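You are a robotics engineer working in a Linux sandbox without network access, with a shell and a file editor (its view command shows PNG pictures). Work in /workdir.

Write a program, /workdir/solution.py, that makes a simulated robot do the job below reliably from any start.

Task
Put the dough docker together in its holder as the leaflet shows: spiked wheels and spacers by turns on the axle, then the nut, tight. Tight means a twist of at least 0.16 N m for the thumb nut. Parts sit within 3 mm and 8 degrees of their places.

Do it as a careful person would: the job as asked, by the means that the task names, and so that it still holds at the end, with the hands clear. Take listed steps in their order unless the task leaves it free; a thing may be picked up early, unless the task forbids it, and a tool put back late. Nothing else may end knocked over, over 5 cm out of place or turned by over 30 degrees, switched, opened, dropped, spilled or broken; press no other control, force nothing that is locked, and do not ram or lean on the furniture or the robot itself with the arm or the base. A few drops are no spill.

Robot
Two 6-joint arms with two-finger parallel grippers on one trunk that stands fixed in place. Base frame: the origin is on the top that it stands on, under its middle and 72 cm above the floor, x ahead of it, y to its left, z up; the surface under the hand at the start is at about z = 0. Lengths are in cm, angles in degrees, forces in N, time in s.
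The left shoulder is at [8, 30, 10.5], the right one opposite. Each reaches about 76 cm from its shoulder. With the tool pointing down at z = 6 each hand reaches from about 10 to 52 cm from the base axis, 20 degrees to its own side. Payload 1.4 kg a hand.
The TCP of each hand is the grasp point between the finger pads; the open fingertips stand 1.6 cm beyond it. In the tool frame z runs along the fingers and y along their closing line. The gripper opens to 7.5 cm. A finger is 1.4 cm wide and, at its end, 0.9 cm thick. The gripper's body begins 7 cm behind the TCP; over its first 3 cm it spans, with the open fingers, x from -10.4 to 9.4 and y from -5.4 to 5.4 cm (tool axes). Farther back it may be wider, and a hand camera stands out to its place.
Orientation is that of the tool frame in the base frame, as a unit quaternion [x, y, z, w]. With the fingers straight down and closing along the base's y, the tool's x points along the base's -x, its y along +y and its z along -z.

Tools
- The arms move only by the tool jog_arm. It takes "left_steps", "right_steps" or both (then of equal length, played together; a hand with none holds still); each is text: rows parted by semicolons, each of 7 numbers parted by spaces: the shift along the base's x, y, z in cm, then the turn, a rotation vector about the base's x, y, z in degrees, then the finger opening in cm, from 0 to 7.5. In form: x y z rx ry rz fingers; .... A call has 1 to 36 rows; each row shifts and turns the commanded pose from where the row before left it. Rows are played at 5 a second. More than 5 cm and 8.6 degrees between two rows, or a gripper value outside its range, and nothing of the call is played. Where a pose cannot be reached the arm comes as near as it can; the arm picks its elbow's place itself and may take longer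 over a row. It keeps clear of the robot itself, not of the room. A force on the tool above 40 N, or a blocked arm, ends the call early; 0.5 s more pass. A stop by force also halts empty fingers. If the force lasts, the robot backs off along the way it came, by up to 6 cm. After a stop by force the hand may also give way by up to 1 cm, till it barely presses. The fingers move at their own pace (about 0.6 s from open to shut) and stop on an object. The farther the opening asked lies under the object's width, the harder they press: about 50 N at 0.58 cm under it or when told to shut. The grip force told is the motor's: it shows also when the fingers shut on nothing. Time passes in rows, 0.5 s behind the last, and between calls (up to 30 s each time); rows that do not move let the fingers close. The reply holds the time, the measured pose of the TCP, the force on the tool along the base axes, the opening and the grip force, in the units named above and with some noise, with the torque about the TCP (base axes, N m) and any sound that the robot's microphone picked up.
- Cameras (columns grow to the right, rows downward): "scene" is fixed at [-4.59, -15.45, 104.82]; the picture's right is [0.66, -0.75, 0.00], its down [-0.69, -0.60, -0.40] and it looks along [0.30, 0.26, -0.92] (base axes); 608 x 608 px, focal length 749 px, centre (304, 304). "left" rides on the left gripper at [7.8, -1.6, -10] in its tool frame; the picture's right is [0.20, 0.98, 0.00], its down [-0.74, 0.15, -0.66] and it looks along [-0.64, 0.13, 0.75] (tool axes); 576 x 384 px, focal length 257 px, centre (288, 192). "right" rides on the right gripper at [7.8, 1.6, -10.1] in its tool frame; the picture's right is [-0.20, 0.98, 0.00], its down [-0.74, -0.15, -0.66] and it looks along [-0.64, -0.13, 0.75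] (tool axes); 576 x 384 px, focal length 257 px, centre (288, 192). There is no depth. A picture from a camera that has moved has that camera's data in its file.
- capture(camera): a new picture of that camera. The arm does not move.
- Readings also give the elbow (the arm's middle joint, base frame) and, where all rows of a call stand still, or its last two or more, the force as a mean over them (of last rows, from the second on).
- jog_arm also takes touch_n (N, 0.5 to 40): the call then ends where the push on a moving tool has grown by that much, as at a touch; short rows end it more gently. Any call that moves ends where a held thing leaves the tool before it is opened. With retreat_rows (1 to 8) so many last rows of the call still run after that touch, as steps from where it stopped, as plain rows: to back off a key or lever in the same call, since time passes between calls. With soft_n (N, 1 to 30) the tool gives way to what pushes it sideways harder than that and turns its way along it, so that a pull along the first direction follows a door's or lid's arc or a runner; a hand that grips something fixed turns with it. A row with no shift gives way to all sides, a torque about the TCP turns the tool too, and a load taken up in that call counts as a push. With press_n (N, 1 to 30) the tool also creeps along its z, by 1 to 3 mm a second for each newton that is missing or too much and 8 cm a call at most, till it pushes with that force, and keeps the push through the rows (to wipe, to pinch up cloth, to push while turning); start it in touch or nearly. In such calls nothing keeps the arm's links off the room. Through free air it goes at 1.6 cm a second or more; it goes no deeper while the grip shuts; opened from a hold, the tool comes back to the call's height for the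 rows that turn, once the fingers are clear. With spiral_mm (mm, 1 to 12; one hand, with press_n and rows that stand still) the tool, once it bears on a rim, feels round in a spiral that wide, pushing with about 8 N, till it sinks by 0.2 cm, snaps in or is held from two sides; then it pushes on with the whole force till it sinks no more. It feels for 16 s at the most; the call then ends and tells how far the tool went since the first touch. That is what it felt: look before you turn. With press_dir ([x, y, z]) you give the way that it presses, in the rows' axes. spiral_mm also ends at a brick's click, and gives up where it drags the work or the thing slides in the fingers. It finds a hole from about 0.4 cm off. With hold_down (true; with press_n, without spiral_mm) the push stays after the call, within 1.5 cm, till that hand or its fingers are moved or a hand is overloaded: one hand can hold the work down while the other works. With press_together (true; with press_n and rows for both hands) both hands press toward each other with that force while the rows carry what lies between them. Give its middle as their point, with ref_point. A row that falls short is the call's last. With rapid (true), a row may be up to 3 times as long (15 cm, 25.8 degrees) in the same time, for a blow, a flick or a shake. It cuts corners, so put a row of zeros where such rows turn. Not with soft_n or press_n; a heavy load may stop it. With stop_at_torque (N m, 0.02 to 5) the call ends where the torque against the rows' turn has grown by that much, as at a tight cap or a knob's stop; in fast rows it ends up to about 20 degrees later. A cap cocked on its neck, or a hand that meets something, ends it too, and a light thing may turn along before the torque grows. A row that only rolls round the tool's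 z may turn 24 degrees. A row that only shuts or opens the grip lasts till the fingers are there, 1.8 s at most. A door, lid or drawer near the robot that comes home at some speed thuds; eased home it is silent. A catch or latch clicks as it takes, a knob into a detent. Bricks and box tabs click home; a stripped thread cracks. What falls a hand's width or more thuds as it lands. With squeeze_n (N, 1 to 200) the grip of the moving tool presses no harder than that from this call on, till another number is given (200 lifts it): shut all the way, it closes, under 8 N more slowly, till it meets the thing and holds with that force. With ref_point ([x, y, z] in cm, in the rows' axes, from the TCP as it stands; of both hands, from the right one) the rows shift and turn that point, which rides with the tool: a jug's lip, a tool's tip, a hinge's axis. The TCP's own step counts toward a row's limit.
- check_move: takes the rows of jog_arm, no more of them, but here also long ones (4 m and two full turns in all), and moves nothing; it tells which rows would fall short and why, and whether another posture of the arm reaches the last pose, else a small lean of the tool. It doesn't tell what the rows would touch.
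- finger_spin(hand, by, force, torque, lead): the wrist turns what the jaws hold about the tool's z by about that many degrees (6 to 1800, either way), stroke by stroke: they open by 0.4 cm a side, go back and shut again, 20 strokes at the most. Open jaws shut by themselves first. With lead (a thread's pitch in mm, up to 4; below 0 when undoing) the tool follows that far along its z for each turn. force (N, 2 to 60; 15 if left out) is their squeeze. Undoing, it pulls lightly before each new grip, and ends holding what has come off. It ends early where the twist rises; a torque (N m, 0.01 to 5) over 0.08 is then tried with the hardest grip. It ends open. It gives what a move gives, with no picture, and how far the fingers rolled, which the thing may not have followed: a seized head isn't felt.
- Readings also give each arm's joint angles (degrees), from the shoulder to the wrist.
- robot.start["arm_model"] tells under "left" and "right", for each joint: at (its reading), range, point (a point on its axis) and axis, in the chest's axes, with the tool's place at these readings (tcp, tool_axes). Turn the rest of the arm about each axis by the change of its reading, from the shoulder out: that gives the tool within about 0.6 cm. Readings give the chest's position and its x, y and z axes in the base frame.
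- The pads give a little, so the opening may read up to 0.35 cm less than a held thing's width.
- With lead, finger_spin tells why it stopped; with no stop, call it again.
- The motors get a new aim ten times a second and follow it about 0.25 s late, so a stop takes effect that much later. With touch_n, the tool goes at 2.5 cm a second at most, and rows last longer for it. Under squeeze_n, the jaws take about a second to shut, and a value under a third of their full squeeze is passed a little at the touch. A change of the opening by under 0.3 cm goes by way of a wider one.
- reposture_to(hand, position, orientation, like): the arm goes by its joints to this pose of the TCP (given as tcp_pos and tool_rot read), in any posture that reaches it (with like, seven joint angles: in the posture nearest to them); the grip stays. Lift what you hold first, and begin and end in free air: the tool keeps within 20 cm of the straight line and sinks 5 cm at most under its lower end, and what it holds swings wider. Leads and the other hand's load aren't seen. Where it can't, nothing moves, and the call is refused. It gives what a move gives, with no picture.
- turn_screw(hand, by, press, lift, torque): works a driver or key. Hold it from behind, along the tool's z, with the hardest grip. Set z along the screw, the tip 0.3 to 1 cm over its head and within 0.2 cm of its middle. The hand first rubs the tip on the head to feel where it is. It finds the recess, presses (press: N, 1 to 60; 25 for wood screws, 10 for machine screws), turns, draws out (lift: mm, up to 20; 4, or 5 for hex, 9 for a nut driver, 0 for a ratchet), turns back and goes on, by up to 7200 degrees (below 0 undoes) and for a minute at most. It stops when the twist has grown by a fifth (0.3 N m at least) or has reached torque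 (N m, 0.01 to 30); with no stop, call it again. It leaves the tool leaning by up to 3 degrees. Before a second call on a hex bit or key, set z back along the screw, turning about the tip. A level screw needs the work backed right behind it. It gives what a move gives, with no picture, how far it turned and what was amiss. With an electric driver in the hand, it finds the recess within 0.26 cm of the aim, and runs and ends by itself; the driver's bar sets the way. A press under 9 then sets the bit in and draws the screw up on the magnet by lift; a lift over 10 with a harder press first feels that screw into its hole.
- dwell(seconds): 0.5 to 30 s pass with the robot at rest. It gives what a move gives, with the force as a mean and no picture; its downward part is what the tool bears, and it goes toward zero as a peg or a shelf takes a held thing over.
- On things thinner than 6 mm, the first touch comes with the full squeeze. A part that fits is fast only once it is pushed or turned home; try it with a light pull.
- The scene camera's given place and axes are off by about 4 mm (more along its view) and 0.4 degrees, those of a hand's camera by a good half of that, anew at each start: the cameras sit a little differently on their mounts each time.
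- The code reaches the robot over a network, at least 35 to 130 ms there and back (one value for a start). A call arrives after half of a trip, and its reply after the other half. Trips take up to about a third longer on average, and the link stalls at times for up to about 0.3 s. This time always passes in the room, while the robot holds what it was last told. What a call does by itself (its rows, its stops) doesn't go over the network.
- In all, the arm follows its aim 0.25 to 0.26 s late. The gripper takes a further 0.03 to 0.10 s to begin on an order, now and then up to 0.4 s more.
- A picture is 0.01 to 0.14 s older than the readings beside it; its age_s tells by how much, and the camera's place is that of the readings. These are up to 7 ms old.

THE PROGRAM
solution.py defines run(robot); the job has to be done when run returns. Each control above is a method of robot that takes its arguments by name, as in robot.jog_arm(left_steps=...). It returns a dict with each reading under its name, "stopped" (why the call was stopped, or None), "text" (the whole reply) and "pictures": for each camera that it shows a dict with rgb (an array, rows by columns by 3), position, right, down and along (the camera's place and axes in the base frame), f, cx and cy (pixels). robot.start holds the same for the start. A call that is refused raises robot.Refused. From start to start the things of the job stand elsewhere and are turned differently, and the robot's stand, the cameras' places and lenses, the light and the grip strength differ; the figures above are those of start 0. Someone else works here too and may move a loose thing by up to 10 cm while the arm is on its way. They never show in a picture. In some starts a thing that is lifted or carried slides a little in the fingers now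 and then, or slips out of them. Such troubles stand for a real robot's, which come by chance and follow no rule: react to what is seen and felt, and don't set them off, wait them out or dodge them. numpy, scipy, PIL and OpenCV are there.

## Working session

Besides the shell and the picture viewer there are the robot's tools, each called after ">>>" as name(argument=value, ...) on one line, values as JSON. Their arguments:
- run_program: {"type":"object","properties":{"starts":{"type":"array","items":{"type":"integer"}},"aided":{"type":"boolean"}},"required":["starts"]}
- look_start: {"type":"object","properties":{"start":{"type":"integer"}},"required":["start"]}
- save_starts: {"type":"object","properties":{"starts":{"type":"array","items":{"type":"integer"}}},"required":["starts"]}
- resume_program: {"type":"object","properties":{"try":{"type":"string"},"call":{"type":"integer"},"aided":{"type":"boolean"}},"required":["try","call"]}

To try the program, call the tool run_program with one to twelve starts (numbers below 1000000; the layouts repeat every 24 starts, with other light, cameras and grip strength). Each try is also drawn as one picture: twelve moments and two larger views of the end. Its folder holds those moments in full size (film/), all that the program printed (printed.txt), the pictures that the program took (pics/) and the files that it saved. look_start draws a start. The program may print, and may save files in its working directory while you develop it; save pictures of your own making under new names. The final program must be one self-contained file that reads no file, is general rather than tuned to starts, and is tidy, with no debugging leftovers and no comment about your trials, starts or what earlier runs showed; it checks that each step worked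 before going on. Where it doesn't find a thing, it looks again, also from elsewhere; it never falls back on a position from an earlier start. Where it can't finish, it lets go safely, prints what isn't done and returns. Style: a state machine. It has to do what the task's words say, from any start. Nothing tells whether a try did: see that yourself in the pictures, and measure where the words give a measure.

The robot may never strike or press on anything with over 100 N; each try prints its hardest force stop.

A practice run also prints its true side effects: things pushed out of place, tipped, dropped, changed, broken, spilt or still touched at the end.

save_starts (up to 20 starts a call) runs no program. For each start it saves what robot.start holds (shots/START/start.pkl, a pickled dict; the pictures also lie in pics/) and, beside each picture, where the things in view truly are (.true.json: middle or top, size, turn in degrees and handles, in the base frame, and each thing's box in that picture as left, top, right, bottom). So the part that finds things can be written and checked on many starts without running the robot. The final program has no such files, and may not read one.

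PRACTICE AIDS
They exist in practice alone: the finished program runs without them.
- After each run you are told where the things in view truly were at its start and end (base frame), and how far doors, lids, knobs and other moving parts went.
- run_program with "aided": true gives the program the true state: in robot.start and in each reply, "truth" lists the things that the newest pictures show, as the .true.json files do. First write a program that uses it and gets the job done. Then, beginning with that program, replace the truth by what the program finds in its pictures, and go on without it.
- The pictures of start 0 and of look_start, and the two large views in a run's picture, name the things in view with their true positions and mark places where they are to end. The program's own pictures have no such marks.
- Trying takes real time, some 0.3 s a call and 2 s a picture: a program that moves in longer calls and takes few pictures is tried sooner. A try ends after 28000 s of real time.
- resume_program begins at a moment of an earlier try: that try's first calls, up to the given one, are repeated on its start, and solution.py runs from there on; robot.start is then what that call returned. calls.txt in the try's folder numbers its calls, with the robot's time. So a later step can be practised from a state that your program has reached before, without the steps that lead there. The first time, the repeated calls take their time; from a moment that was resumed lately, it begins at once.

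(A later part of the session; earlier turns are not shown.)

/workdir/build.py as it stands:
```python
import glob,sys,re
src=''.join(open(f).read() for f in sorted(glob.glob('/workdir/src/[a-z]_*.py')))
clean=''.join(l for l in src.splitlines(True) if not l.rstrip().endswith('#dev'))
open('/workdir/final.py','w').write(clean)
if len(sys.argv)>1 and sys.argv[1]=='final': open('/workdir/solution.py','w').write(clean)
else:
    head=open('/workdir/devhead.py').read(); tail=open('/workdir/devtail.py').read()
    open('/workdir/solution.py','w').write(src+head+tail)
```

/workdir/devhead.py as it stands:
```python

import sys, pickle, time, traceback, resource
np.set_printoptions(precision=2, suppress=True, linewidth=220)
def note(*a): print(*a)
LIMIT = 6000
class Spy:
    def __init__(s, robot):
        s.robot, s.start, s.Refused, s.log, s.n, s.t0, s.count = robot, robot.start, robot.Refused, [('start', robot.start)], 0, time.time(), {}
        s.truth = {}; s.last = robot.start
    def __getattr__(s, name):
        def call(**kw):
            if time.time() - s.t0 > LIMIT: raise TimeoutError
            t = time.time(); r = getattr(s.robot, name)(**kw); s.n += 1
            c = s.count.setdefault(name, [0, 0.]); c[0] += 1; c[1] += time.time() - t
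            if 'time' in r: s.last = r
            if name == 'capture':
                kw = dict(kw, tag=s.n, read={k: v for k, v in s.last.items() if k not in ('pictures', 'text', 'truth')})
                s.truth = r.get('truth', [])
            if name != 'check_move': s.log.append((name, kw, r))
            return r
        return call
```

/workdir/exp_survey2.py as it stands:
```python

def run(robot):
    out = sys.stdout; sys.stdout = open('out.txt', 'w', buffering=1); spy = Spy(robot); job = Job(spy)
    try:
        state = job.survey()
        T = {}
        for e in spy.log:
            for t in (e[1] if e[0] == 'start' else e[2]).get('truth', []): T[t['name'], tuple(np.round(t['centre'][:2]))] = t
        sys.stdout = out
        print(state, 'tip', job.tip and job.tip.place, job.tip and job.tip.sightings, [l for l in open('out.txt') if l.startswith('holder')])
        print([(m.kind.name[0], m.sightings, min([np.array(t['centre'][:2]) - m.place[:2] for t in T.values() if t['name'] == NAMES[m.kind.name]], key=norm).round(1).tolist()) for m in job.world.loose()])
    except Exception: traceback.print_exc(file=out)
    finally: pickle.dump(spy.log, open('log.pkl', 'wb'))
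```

```bash
cd /workdir; cat v/a.txt v/b.txt; ps aux --sort=-%cpu | head -5; free -m
```

```text
043_start1013 S6|644322|544432| holder 1.57 marks 10 of 10 median 0.27 bad [] chi 15
041_start64 S10|775433|766542| holder 1.57 marks 10 of 10 median 0.33 bad [] chi 25
041_start70 S10|1076553|996654| holder 1.53 marks 10 of 10 median 1.00 bad [] chi 28
041_start71 S9|765444|999983| holder 1.44 marks 10 of 10 median 0.33 bad [] chi 30
041_start72 S10|885542|887632| holder 1.52 marks 10 of 10 median 0.23 bad [] chi 16
041_start78 S10|854432|877763| holder 1.55 marks 10 of 10 median 0.09 bad [] chi 26
041_start86 S10|965332|877653| holder 1.50 marks 10 of 10 median 0.40 bad [] chi 15
041_start89 S10|976654|875333| holder 1.52 marks 10 of 10 median 0.17 bad [] chi 38
041_start91 S10|1054432|977763| holder 1.56 marks 10 of 10 median 0.53 bad [] chi 30
039_start55 S7|776555|987763| holder 1.34 marks 10 of 10 median 0.05 bad [] chi 28
039_start62 S10|966333|877663| holder 1.55 marks 10 of 10 median 0.27 bad [] chi 20
039_start68 S8|855433|888763| holder 1.56 marks 9 of 10 median 0.31 bad [] chi 22
040_start55 S7|776555|987773| holder 1.34 marks 10 of 10 median 0.06 bad [] chi 32
040_start64 S10|775333|766542| holder 1.55 marks 10 of 10 median 0.27 bad [] chi 25
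040_start65 S10|976654|885533| holder 1.52 marks 10 of 10 median 0.26 bad [] chi 34
040_start66 S10|865433|998885| holder 1.43 marks 10 of 10 median 0.18 bad [] chi 21
040_start67 S10|1054422|988763| holder 1.57 marks 10 of 10 median 0.55 bad [] chi 26
040_start68 S8|865433|888773| holder 1.57 marks 9 of 10 median 0.34 bad [] chi 21
040_start69 S10|965442|897776| holder 1.46 marks 10 of 10 median 0.95 bad [] chi 38
040_start79 S6|676555|987763| holder 1.38 marks 10 of 10 median 0.15 bad [] chi 20
036_start45 S10|966330|988766| holder 1.41 marks 10 of 10 median 1.11 bad [] chi 26
036_start52 S10|764333|887653| holder 1.45 marks 10 of 10 median 0.79 bad [] chi 12
036_start55 S7|786555|987663| holder 1.30 marks 10 of 10 median 0.06 bad [] chi 25
036_start57 S10|975321|999884| holder 1.43 marks 10 of 10 median 0.31 bad [] chi 18
USER       PID %CPU %MEM    VSZ   RSS TTY      STAT START   TIME COMMAND
agent     8464 25.0  0.1   7112  4208 ?        R    03:41   0:00 ps aux --sort=-%cpu
               total        used        free      shared  buff/cache   available
Mem:            3987         624        2763          13         847        3362
Swap:              0           0           0
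```

```bash
cd /workdir; kill -- -$(cat /tmp/bash_jobs.1000/2f75193175e9/pid); sleep 1; export OMP_NUM_THREADS=1 OPENBLAS_NUM_THREADS=1; timeout 540 sh -c 'python t24.py 0.75 043 041 > v/a.txt 2>&1 & python t24.py 0.85 040 > v/b.txt 2>&1; wait'; cat v/a.txt v/b.txt; python build.py; cat exp_survey2.py >> solution.py
```

```text
043_start1013 S1|144322|444432| holder 1.57 marks 10 of 10 median 0.33 bad [] chi 17
041_start64 S3|113453|766542| holder 1.55 marks 10 of 10 median 0.21 bad [] chi 24
041_start70 S3|376553|996654| holder 1.52 marks 10 of 10 median 1.23 bad [] chi 28
041_start71 S4|465443|988983| holder 1.45 marks 10 of 10 median 0.39 bad [] chi 31
041_start72 S3|357542|777632| holder 1.52 marks 10 of 10 median 0.17 bad [] chi 15
041_start78 S3|344332|877763| holder 1.54 marks 10 of 10 median 0.15 bad [] chi 25
041_start86 S2|256332|867653| holder 1.50 marks 10 of 10 median 0.39 bad [] chi 15
041_start89 S5|466653|885333| holder 1.52 marks 10 of 10 median 0.06 bad [] chi 38
041_start91 S5|554422|877653| holder 1.55 marks 9 of 10 median 0.55 bad [] chi 31
040_start55 S1|157655|987773| holder 1.33 marks 10 of 10 median 0.09 bad [] chi 28
040_start64 S1|135333|666542| holder 1.54 marks 10 of 10 median 0.17 bad [] chi 23
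040_start65 S2|266653|875533| holder 1.54 marks 10 of 10 median 0.21 bad [] chi 31
040_start66 S1|036443|998885| holder 1.43 marks 10 of 10 median 0.47 bad [] chi 21
040_start67 S2|254422|988763| holder 1.53 marks 10 of 10 median 0.48 bad [] chi 25
040_start68 S3|365433|888773| holder 1.55 marks 9 of 10 median 0.21 bad [] chi 22
040_start69 S3|355442|787766| holder 1.43 marks 9 of 10 median 1.08 bad [] chi 36
040_start79 S3|366555|987763| holder 1.40 marks 10 of 10 median 0.15 bad [] chi 21
```

>>> run_program(starts=[1013,100,101,102,103,104,105,106], aided=true)

```text
start 1013: the program ran to its end; ended at 105 s after 58 calls; force stops 0; side effects: none; picture: runs/044_start1013/film.png
truly, at the start (base frame, cm): spiked wheel middle [14.6, 10.4, 0.7], turned 77.0 degrees; spacer middle [8.9, 3.8, 0.6], turned -82.0 degrees; spiked wheel middle [16.2, 22.1, 0.7], turned 155.0 degrees; spacer middle [12.0, -12.5, 0.6], turned -163.0 degrees; spiked wheel middle [33.4, 12.0, 0.7], turned -81.0 degrees; spacer middle [31.7, -9.9, 0.6], turned 83.0 degrees; spiked wheel middle [30.3, 29.5, 0.7], turned -2.0 degrees; spacer middle [16.4, -7.3, 0.6], turned -2.0 degrees; spiked wheel middle [42.3, 11.9, 0.7], turned -156.0 degrees; thumb nut middle [38.6, -10.1, 0.9], turned -28.0 degrees; roof panel middle [38.0, -25.0, 4.9], turned -90.0 degrees; roof panel middle [42.5, -25.0, 4.9], turned -90.0 degrees; window gable middle [33.5, -25.0, 5.7], turned -90.0 degrees; door gable middle [29.0, -25.0, 5.7], turned -90.0 degrees; large panel holder middle [31.3, -25.0, 1.0], turned -90.0 degrees; gingerbread wall middle [24.5, -25.0, 3.3], turned -90.0 degrees
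truly, at the end (base frame, cm): spiked wheel middle [14.6, 10.4, 0.7], turned 77.0 degrees; spacer middle [8.9, 3.8, 0.6], turned -82.0 degrees; spiked wheel middle [16.2, 22.1, 0.7], turned 155.0 degrees; spacer middle [12.0, -12.5, 0.6], turned -163.0 degrees; spiked wheel middle [33.4, 12.0, 0.7], turned -81.0 degrees; spacer middle [31.7, -9.9, 0.6], turned 83.0 degrees; spiked wheel middle [30.3, 29.5, 0.7], turned -2.0 degrees; spacer middle [16.4, -7.3, 0.6], turned -2.0 degrees; spiked wheel middle [42.3, 11.9, 0.7], turned -156.0 degrees; thumb nut middle [38.6, -10.1, 0.9], turned -28.0 degrees; docker frame middle [31.7, 2.0, 8.3], turned 0.0 degrees; gingerbread wall middle [20.0, -25.0, 3.3], turned -90.0 degrees; gingerbread wall middle [24.5, -25.0, 3.3], turned -90.0 degrees; door gable middle [29.0, -25.0, 5.7], turned -90.0 degrees; window gable middle [33.5, -25.0, 5.7], turned -90.0 degrees; large panel holder middle [31.3, -25.0, 1.0], turned -90.0 degrees
State.CHOOSE tip [23.09  1.81 15.32] 5 ['holder 1.4682864 0.0 [23.5   1.75  0.  ]\n', 'holder 1.4872992 0.0 [23.5   1.75  0.  ]\n']
[('w', 7, [-0.2, 0.1]), ('s', 5, [-0.1, 0.1]), ('s', 5, [0.1, 0.2]), ('s', 7, [-0.1, 0.2]), ('s', 10, [-0.1, 0.3]), ('n', 12, [-0.1, 0.3]), ('w', 9, [-0.2, 0.2]), ('w', 9, [-0.2, 0.2]), ('w', 6, [-0.2, 0.2]), ('w', 7, [-0.2, 0.1])]

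start 100: the program ran to its end; ended at 106 s after 58 calls; force stops 0; side effects: none; picture: runs/044_start100/film.png
truly, at the start (base frame, cm): spiked wheel middle [15.2, 19.9, 0.7], turned 157.0 degrees; spacer middle [22.2, 15.3, 0.6], turned 60.0 degrees; spiked wheel middle [31.3, 38.6, 0.7], turned -45.0 degrees; spacer middle [11.7, -7.3, 0.6], turned -94.0 degrees; spiked wheel middle [32.3, 17.1, 0.7], turned -173.0 degrees; spacer middle [37.2, -0.8, 0.6], turned -96.0 degrees; spiked wheel middle [29.9, 28.9, 0.7], turned -53.0 degrees; spacer middle [26.7, -3.0, 0.6], turned -70.0 degrees; spiked wheel middle [45.0, 17.3, 0.7], turned 138.0 degrees; thumb nut middle [42.7, -4.8, 0.9], turned -84.0 degrees; window gable middle [38.5, -20.0, 5.7], turned -90.0 degrees; roof panel middle [43.0, -20.0, 4.9], turned -90.0 degrees; door gable middle [34.0, -20.0, 5.7], turned -90.0 degrees; roof panel middle [47.5, -20.0, 4.9], turned -90.0 degrees; large panel holder middle [36.3, -20.0, 1.0], turned -90.0 degrees; gingerbread wall middle [29.5, -20.0, 3.3], turned -90.0 degrees
truly, at the end (base frame, cm): spiked wheel middle [15.2, 19.9, 0.7], turned 157.0 degrees; spacer middle [22.2, 15.3, 0.6], turned 60.0 degrees; spiked wheel middle [31.3, 38.6, 0.7], turned -45.0 degrees; spacer middle [11.7, -7.3, 0.6], turned -94.0 degrees; spiked wheel middle [32.3, 17.1, 0.7], turned -173.0 degrees; spacer middle [37.2, -0.8, 0.6], turned -96.0 degrees; spiked wheel middle [29.9, 28.9, 0.7], turned -53.0 degrees; spacer middle [26.7, -3.0, 0.6], turned -70.0 degrees; spiked wheel middle [45.0, 17.3, 0.7], turned 138.0 degrees; thumb nut middle [42.7, -4.8, 0.9], turned -84.0 degrees; docker frame middle [36.7, 7.0, 8.3], turned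 0.0 degrees; gingerbread wall middle [25.0, -20.0, 3.3], turned -90.0 degrees; gingerbread wall middle [29.5, -20.0, 3.3], turned -90.0 degrees; door gable middle [34.0, -20.0, 5.7], turned -90.0 degrees; window gable middle [38.5, -20.0, 5.7], turned -90.0 degrees; large panel holder middle [36.3, -20.0, 1.0], turned -90.0 degrees
State.CHOOSE tip [28.7   7.11 15.32] 6 ['holder 1.5054324 0.0 [29.25  7.    0.  ]\n', 'holder 1.4476411 0.0 [29.25  7.25  0.  ]\n']
[('w', 6, [-0.7, -0.0]), ('w', 9, [-0.7, -0.1]), ('w', 7, [-0.6, -0.1]), ('w', 12, [-0.7, -0.2]), ('w', 10, [-0.7, -0.2]), ('s', 5, [-0.8, -0.1]), ('s', 7, [-0.7, -0.1]), ('s', 14, [-0.7, -0.1]), ('s', 13, [-0.8, -0.1]), ('n', 13, [-0.8, -0.2])]

start 101: the program ran to its end; ended at 110 s after 58 calls; force stops 0; side effects: none; picture: runs/044_start101/film.png
truly, at the start (base frame, cm): spiked wheel middle [14.6, 10.4, 0.7], turned 77.0 degrees; spacer middle [8.9, 3.8, 0.6], turned -82.0 degrees; spiked wheel middle [16.2, 22.1, 0.7], turned 155.0 degrees; spacer middle [12.0, -12.5, 0.6], turned -163.0 degrees; spiked wheel middle [33.4, 12.0, 0.7], turned -81.0 degrees; spacer middle [31.7, -9.9, 0.6], turned 83.0 degrees; spiked wheel middle [30.3, 29.5, 0.7], turned -2.0 degrees; spacer middle [16.4, -7.3, 0.6], turned -2.0 degrees; spiked wheel middle [42.3, 11.9, 0.7], turned -156.0 degrees; thumb nut middle [38.6, -10.1, 0.9], turned -28.0 degrees; roof panel middle [38.0, -25.0, 4.9], turned -90.0 degrees; roof panel middle [42.5, -25.0, 4.9], turned -90.0 degrees; window gable middle [33.5, -25.0, 5.7], turned -90.0 degrees; door gable middle [29.0, -25.0, 5.7], turned -90.0 degrees; large panel holder middle [31.3, -25.0, 1.0], turned -90.0 degrees; gingerbread wall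 middle [24.5, -25.0, 3.3], turned -90.0 degrees
truly, at the end (base frame, cm): spiked wheel middle [14.6, 10.4, 0.7], turned 77.0 degrees; spacer middle [8.9, 3.8, 0.6], turned -82.0 degrees; spiked wheel middle [16.2, 22.1, 0.7], turned 155.0 degrees; spacer middle [12.0, -12.5, 0.6], turned -163.0 degrees; spiked wheel middle [33.4, 12.0, 0.7], turned -81.0 degrees; spacer middle [31.7, -9.9, 0.6], turned 83.0 degrees; spiked wheel middle [30.3, 29.5, 0.7], turned -2.0 degrees; spacer middle [16.4, -7.3, 0.6], turned -2.0 degrees; spiked wheel middle [42.3, 11.9, 0.7], turned -156.0 degrees; thumb nut middle [38.6, -10.1, 0.9], turned -28.0 degrees; docker frame middle [31.7, 2.0, 8.3], turned 0.0 degrees; gingerbread wall middle [20.0, -25.0, 3.3], turned -90.0 degrees; gingerbread wall middle [24.5, -25.0, 3.3], turned -90.0 degrees; door gable middle [29.0, -25.0, 5.7], turned -90.0 degrees; window gable middle [33.5, -25.0, 5.7], turned -90.0 degrees; large panel holder middle [31.3, -25.0, 1.0], turned -90.0 degrees
State.CHOOSE tip [23.18  1.75 15.31] 5 ['holder 1.5621965 0.0 [23.75  1.75  0.  ]\n', 'holder 1.5206579 0.0 [23.5   1.75  0.  ]\n']
[('w', 7, [-0.3, 0.1]), ('w', 8, [-0.4, 0.2]), ('w', 7, [-0.4, 0.2]), ('w', 11, [-0.4, 0.3]), ('w', 9, [-0.3, 0.3]), ('s', 5, [-0.2, 0.1]), ('s', 5, [-0.0, 0.2]), ('s', 8, [-0.2, 0.2]), ('s', 11, [-0.1, 0.3]), ('n', 12, [-0.2, 0.3])]

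start 102: the program ran to its end; ended at 106 s after 58 calls; force stops 0; side effects: none; picture: runs/044_start102/film.png
truly, at the start (base frame, cm): spiked wheel middle [13.3, 12.1, 0.7], turned 9.0 degrees; spacer middle [31.3, -13.3, 0.6], turned 136.0 degrees; spiked wheel middle [17.4, 21.0, 0.7], turned 168.0 degrees; spacer middle [7.8, -7.2, 0.6], turned 162.0 degrees; spiked wheel middle [23.2, 11.1, 0.7], turned -98.0 degrees; spacer middle [38.2, -7.7, 0.6], turned 156.0 degrees; spiked wheel middle [28.9, 22.9, 0.7], turned -70.0 degrees; spacer middle [21.8, -12.5, 0.6], turned 78.0 degrees; spiked wheel middle [38.8, 17.6, 0.7], turned 17.0 degrees; thumb nut middle [32.0, -5.8, 0.9], turned -110.0 degrees; roof panel middle [38.0, -25.0, 4.9], turned -90.0 degrees; roof panel middle [42.5, -25.0, 4.9], turned -90.0 degrees; window gable middle [33.5, -25.0, 5.7], turned -90.0 degrees; door gable middle [29.0, -25.0, 5.7], turned -90.0 degrees; large panel holder middle [31.3, -25.0, 1.0], turned -90.0 degrees; gingerbread wall middle [24.5, -25.0, 3.3], turned -90.0 degrees
truly, at the end (base frame, cm): spiked wheel middle [13.3, 12.1, 0.7], turned 9.0 degrees; spacer middle [31.3, -13.3, 0.6], turned 136.0 degrees; spiked wheel middle [17.4, 21.0, 0.7], turned 168.0 degrees; spacer middle [7.8, -7.2, 0.6], turned 162.0 degrees; spiked wheel middle [23.2, 11.1, 0.7], turned -98.0 degrees; spacer middle [38.2, -7.7, 0.6], turned 156.0 degrees; spiked wheel middle [28.9, 22.9, 0.7], turned -70.0 degrees; spacer middle [21.8, -12.5, 0.6], turned 78.0 degrees; spiked wheel middle [38.8, 17.6, 0.7], turned 17.0 degrees; thumb nut middle [32.0, -5.8, 0.9], turned -110.0 degrees; docker frame middle [31.7, 2.0, 8.3], turned 0.0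 degrees; gingerbread wall middle [20.0, -25.0, 3.3], turned -90.0 degrees; gingerbread wall middle [24.5, -25.0, 3.3], turned -90.0 degrees; door gable middle [29.0, -25.0, 5.7], turned -90.0 degrees; window gable middle [33.5, -25.0, 5.7], turned -90.0 degrees; large panel holder middle [31.3, -25.0, 1.0], turned -90.0 degrees
State.CHOOSE tip [22.63  1.99 15.34] 5 ['holder 1.5200874 0.0 [23.25  1.75  0.  ]\n', 'holder 1.4960194 0.0 [23.  2.  0.]\n']
[('w', 5, [0.4, -0.2]), ('w', 9, [0.3, -0.2]), ('w', 10, [0.3, -0.1]), ('w', 8, [0.3, -0.0]), ('w', 12, [0.2, -0.0]), ('s', 4, [0.4, -0.1]), ('s', 10, [0.4, -0.1]), ('s', 11, [0.4, 0.0]), ('s', 12, [0.4, 0.0]), ('n', 11, [0.3, 0.0])]

start 103: the program ran to its end; ended at 108 s after 58 calls; force stops 0; side effects: none; picture: runs/044_start103/film.png
truly, at the start (base frame, cm): spiked wheel middle [16.8, 7.7, 0.7], turned 22.0 degrees; spacer middle [30.2, -5.1, 0.6], turned -39.0 degrees; spiked wheel middle [21.7, 21.3, 0.7], turned -151.0 degrees; spacer middle [17.7, -16.4, 0.6], turned 164.0 degrees; spiked wheel middle [32.6, 13.9, 0.7], turned 177.0 degrees; spacer middle [28.6, -0.4, 0.6], turned -150.0 degrees; spiked wheel middle [36.9, 30.6, 0.7], turned -39.0 degrees; spacer middle [21.6, -0.7, 0.6], turned -124.0 degrees; spiked wheel middle [45.7, 16.2, 0.7], turned -171.0 degrees; thumb nut middle [41.5, -3.8, 0.9], turned -70.0 degrees; window gable middle [38.5, -20.0, 5.7], turned -90.0 degrees; roof panel middle [43.0, -20.0, 4.9], turned -90.0 degrees; door gable middle [34.0, -20.0, 5.7], turned -90.0 degrees; roof panel middle [47.5, -20.0, 4.9], turned -90.0 degrees; large panel holder middle [36.3, -20.0, 1.0], turned -90.0 degrees; gingerbread wall middle [29.5, -20.0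, 3.3], turned -90.0 degrees
truly, at the end (base frame, cm): spiked wheel middle [16.8, 7.7, 0.7], turned 22.0 degrees; spacer middle [30.2, -5.1, 0.6], turned -39.0 degrees; spiked wheel middle [21.7, 21.3, 0.7], turned -151.0 degrees; spacer middle [17.7, -16.4, 0.6], turned 164.0 degrees; spiked wheel middle [32.6, 13.9, 0.7], turned 177.0 degrees; spacer middle [28.6, -0.4, 0.6], turned -150.0 degrees; spiked wheel middle [36.9, 30.6, 0.7], turned -39.0 degrees; spacer middle [21.6, -0.7, 0.6], turned -124.0 degrees; spiked wheel middle [45.7, 16.2, 0.7], turned -171.0 degrees; thumb nut middle [41.5, -3.8, 0.9], turned -70.0 degrees; docker frame middle [36.7, 7.0, 8.3], turned 0.0 degrees; gingerbread wall middle [25.0, -20.0, 3.3], turned -90.0 degrees; gingerbread wall middle [29.5, -20.0, 3.3], turned -90.0 degrees; door gable middle [34.0, -20.0, 5.7], turned -90.0 degrees; window gable middle [38.5, -20.0, 5.7], turned -90.0 degrees; large panel holder middle [36.3, -20.0, 1.0], turned -90.0 degrees
State.CHOOSE tip [28.    7.03 15.32] 5 ['holder 1.351351 0.0 [28.    6.75  0.  ]\n', 'holder 1.3794781 0.0 [28.25  7.    0.  ]\n']
[('w', 8, [-0.0, -0.0]), ('w', 8, [-0.1, -0.0]), ('w', 10, [-0.0, -0.1]), ('w', 9, [-0.1, -0.1]), ('w', 10, [-0.0, -0.1]), ('s', 7, [-0.0, -0.0]), ('s', 10, [-0.0, -0.1]), ('s', 14, [-0.0, -0.0]), ('n', 15, [-0.1, -0.0]), ('s', 13, [0.0, -0.0])]

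start 104: the program ran to its end; ended at 107 s after 58 calls; force stops 0; side effects: none; picture: runs/044_start104/film.png
truly, at the start (base frame, cm): spiked wheel middle [14.1, 9.2, 0.7], turned -86.0 degrees; spacer middle [22.4, -0.5, 0.6], turned 46.0 degrees; spiked wheel middle [16.6, 21.2, 0.7], turned -10.0 degrees; spacer middle [12.4, -10.5, 0.6], turned -19.0 degrees; spiked wheel middle [29.8, 17.5, 0.7], turned 157.0 degrees; spacer middle [40.5, -6.3, 0.6], turned -93.0 degrees; spiked wheel middle [31.2, 26.1, 0.7], turned 179.0 degrees; spacer middle [27.2, -0.8, 0.6], turned -91.0 degrees; spiked wheel middle [41.2, 19.8, 0.7], turned -49.0 degrees; thumb nut middle [46.6, -1.0, 0.9], turned -176.0 degrees; window gable middle [38.5, -20.0, 5.7], turned -90.0 degrees; roof panel middle [43.0, -20.0, 4.9], turned -90.0 degrees; door gable middle [34.0, -20.0, 5.7], turned -90.0 degrees; roof panel middle [47.5, -20.0, 4.9], turned -90.0 degrees; large panel holder middle [36.3, -20.0, 1.0], turned -90.0 degrees; gingerbread wall middle [29.5, -20.0, 3.3], turned -90.0 degrees
truly, at the end (base frame, cm): spiked wheel middle [14.1, 9.2, 0.7], turned -86.0 degrees; spacer middle [22.4, -0.5, 0.6], turned 46.0 degrees; spiked wheel middle [16.6, 21.2, 0.7], turned -10.0 degrees; spacer middle [12.4, -10.5, 0.6], turned -19.0 degrees; spiked wheel middle [29.8, 17.5, 0.7], turned 157.0 degrees; spacer middle [40.5, -6.3, 0.6], turned -93.0 degrees; spiked wheel middle [31.2, 26.1, 0.7], turned 179.0 degrees; spiked wheel middle [41.2, 19.8, 0.7], turned -49.0 degrees; thumb nut middle [46.6, -1.0, 0.9], turned -176.0 degrees; docker frame middle [36.7, 7.0, 8.3], turned 0.0 degrees; gingerbread wall middle [25.0, -20.0, 3.3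], turned -90.0 degrees; door gable middle [34.0, -20.0, 5.7], turned -90.0 degrees; gingerbread wall middle [29.5, -20.0, 3.3], turned -90.0 degrees; window gable middle [38.5, -20.0, 5.7], turned -90.0 degrees; large panel holder middle [36.3, -20.0, 1.0], turned -90.0 degrees; roof panel middle [43.0, -20.0, 4.9], turned -90.0 degrees
State.CHOOSE tip [27.76  6.81 15.34] 5 ['holder 1.4951093 0.0 [28.    6.75  0.  ]\n', 'holder 1.4230251 0.0 [28.25  6.75  0.  ]\n']
[('w', 6, [0.2, 0.1]), ('w', 7, [0.1, 0.1]), ('w', 10, [0.1, 0.1]), ('w', 8, [0.1, 0.2]), ('w', 9, [0.1, 0.2]), ('s', 6, [0.3, 0.1]), ('s', 11, [0.3, 0.1]), ('s', 14, [0.3, 0.2]), ('s', 15, [0.2, 0.3]), ('n', 12, [0.2, 0.3])]

start 105: the program ran to its end; ended at 111 s after 58 calls; force stops 0; side effects: none; picture: runs/044_start105/film.png
truly, at the start (base frame, cm): spiked wheel middle [21.8, 21.0, 0.7], turned 75.0 degrees; spacer middle [21.9, 13.8, 0.6], turned 176.0 degrees; spiked wheel middle [22.0, 35.8, 0.7], turned -120.0 degrees; spacer middle [22.6, -2.5, 0.6], turned -110.0 degrees; spiked wheel middle [30.3, 21.8, 0.7], turned -80.0 degrees; spacer middle [33.6, -0.1, 0.6], turned -108.0 degrees; spiked wheel middle [40.1, 28.1, 0.7], turned 178.0 degrees; spacer middle [40.1, -1.3, 0.6], turned -81.0 degrees; spiked wheel middle [43.0, 19.6, 0.7], turned -13.0 degrees; thumb nut middle [37.5, -5.7, 0.9], turned 97.0 degrees; window gable middle [38.5, -20.0, 5.7], turned -90.0 degrees; roof panel middle [43.0, -20.0, 4.9], turned -90.0 degrees; door gable middle [34.0, -20.0, 5.7], turned -90.0 degrees; roof panel middle [47.5, -20.0, 4.9], turned -90.0 degrees; large panel holder middle [36.3, -20.0, 1.0], turned -90.0 degrees; gingerbread wall middle [29.5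, -20.0, 3.3], turned -90.0 degrees
truly, at the end (base frame, cm): spiked wheel middle [21.8, 21.0, 0.7], turned 75.0 degrees; spacer middle [21.9, 13.8, 0.6], turned 176.0 degrees; spiked wheel middle [22.0, 35.8, 0.7], turned -120.0 degrees; spacer middle [22.6, -2.5, 0.6], turned -110.0 degrees; spiked wheel middle [30.3, 21.8, 0.7], turned -80.0 degrees; spacer middle [33.6, -0.1, 0.6], turned -108.0 degrees; spiked wheel middle [40.1, 28.1, 0.7], turned 178.0 degrees; spacer middle [40.1, -1.3, 0.6], turned -81.0 degrees; spiked wheel middle [43.0, 19.6, 0.7], turned -13.0 degrees; thumb nut middle [37.5, -5.7, 0.9], turned 97.0 degrees; docker frame middle [36.7, 7.0, 8.3], turned 0.0 degrees; gingerbread wall middle [25.0, -20.0, 3.3], turned -90.0 degrees; gingerbread wall middle [29.5, -20.0, 3.3], turned -90.0 degrees; door gable middle [34.0, -20.0, 5.7], turned -90.0 degrees; window gable middle [38.5, -20.0, 5.7], turned -90.0 degrees; large panel holder middle [36.3, -20.0, 1.0], turned -90.0 degrees
State.CHOOSE tip [28.29  6.96 15.27] 6 ['holder 1.4729146 0.0 [28.75  6.75  0.  ]\n', 'holder 1.4197545 0.0 [28.75  7.    0.  ]\n']
[('w', 8, [-0.3, 0.0]), ('w', 8, [-0.3, 0.0]), ('w', 8, [-0.3, 0.0]), ('w', 12, [-0.3, 0.1]), ('w', 8, [-0.3, -0.0]), ('s', 7, [-0.3, -0.0]), ('s', 10, [-0.4, 0.1]), ('s', 14, [-0.3, 0.0]), ('s', 13, [-0.4, 0.0]), ('n', 16, [-0.3, 0.0])]

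start 106: the program ran to its end; ended at 103 s after 58 calls; force stops 0; side effects: none; picture: runs/044_start106/film.png
truly, at the start (base frame, cm): spiked wheel middle [18.3, 11.7, 0.7], turned -84.0 degrees; spacer middle [10.6, 0.2, 0.6], turned -173.0 degrees; spiked wheel middle [37.5, 39.0, 0.7], turned 93.0 degrees; spacer middle [21.8, -7.2, 0.6], turned 129.0 degrees; spiked wheel middle [27.2, 17.6, 0.7], turned -93.0 degrees; spacer middle [28.8, -3.4, 0.6], turned -84.0 degrees; spiked wheel middle [36.3, 29.4, 0.7], turned -83.0 degrees; spacer middle [43.3, -4.5, 0.6], turned -80.0 degrees; spiked wheel middle [39.8, 18.0, 0.7], turned 61.0 degrees; thumb nut middle [37.0, -1.4, 0.9], turned 129.0 degrees; window gable middle [38.5, -20.0, 5.7], turned -90.0 degrees; roof panel middle [43.0, -20.0, 4.9], turned -90.0 degrees; door gable middle [34.0, -20.0, 5.7], turned -90.0 degrees; roof panel middle [47.5, -20.0, 4.9], turned -90.0 degrees; large panel holder middle [36.3, -20.0, 1.0], turned -90.0 degrees; gingerbread wall middle [29.5, -20.0, 3.3], turned -90.0 degrees
truly, at the end (base frame, cm): spiked wheel middle [18.3, 11.7, 0.7], turned -84.0 degrees; spacer middle [10.6, 0.2, 0.6], turned -173.0 degrees; spiked wheel middle [37.5, 39.0, 0.7], turned 93.0 degrees; spiked wheel middle [27.2, 17.6, 0.7], turned -93.0 degrees; spacer middle [28.8, -3.4, 0.6], turned -84.0 degrees; spiked wheel middle [36.3, 29.4, 0.7], turned -83.0 degrees; spacer middle [43.3, -4.5, 0.6], turned -80.0 degrees; spiked wheel middle [39.8, 18.0, 0.7], turned 61.0 degrees; thumb nut middle [37.0, -1.4, 0.9], turned 129.0 degrees; docker frame middle [36.7, 7.0, 8.3], turned 0.0 degrees; gingerbread wall middle [25.0, -20.0, 3.3], turned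 -90.0 degrees; gingerbread wall middle [29.5, -20.0, 3.3], turned -90.0 degrees; door gable middle [34.0, -20.0, 5.7], turned -90.0 degrees; window gable middle [38.5, -20.0, 5.7], turned -90.0 degrees; large panel holder middle [36.3, -20.0, 1.0], turned -90.0 degrees; roof panel middle [43.0, -20.0, 4.9], turned -90.0 degrees
State.CHOOSE tip [27.65  6.98 15.29] 4 ['holder 1.4783552 0.0 [28.  7.  0.]\n', 'holder 1.4871342 0.0 [28.    7.25  0.  ]\n']
[('w', 8, [0.4, -0.0]), ('w', 9, [0.4, -0.1]), ('w', 11, [0.4, -0.1]), ('w', 8, [0.4, -0.1]), ('w', 8, [0.3, -0.2]), ('s', 7, [0.4, 0.0]), ('s', 10, [0.3, -0.0]), ('s', 14, [0.3, 0.0]), ('s', 13, [0.2, -0.0]), ('n', 13, [0.3, -0.1])]
```

```bash
cd /workdir; ls runs/042_start1009 runs/042_start1009/film
```

```text
runs/042_start1009:
calls.txt
film
film.png
pics
printed.txt
solution.py

runs/042_start1009/film:
00_0s.png
01_31s.png
02_59s.png
03_100s.png
04_134s.png
05_201s.png
06_251s.png
07_370s.png
08_461s.png
09_652s.png
10_771s.png
11_905s.png
```

```bash
cd /workdir; python build.py final; cp solution.py final_045.py; python -m pyflakes solution.py 2>&1 | head; grep -n "note(\|#dev\|truth" solution.py; awk 'length>120' solution.py | wc -l; wc -l solution.py; python -c "import solution"
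```

```text
python3.13: No module named pyflakes
0
1334 solution.py
```

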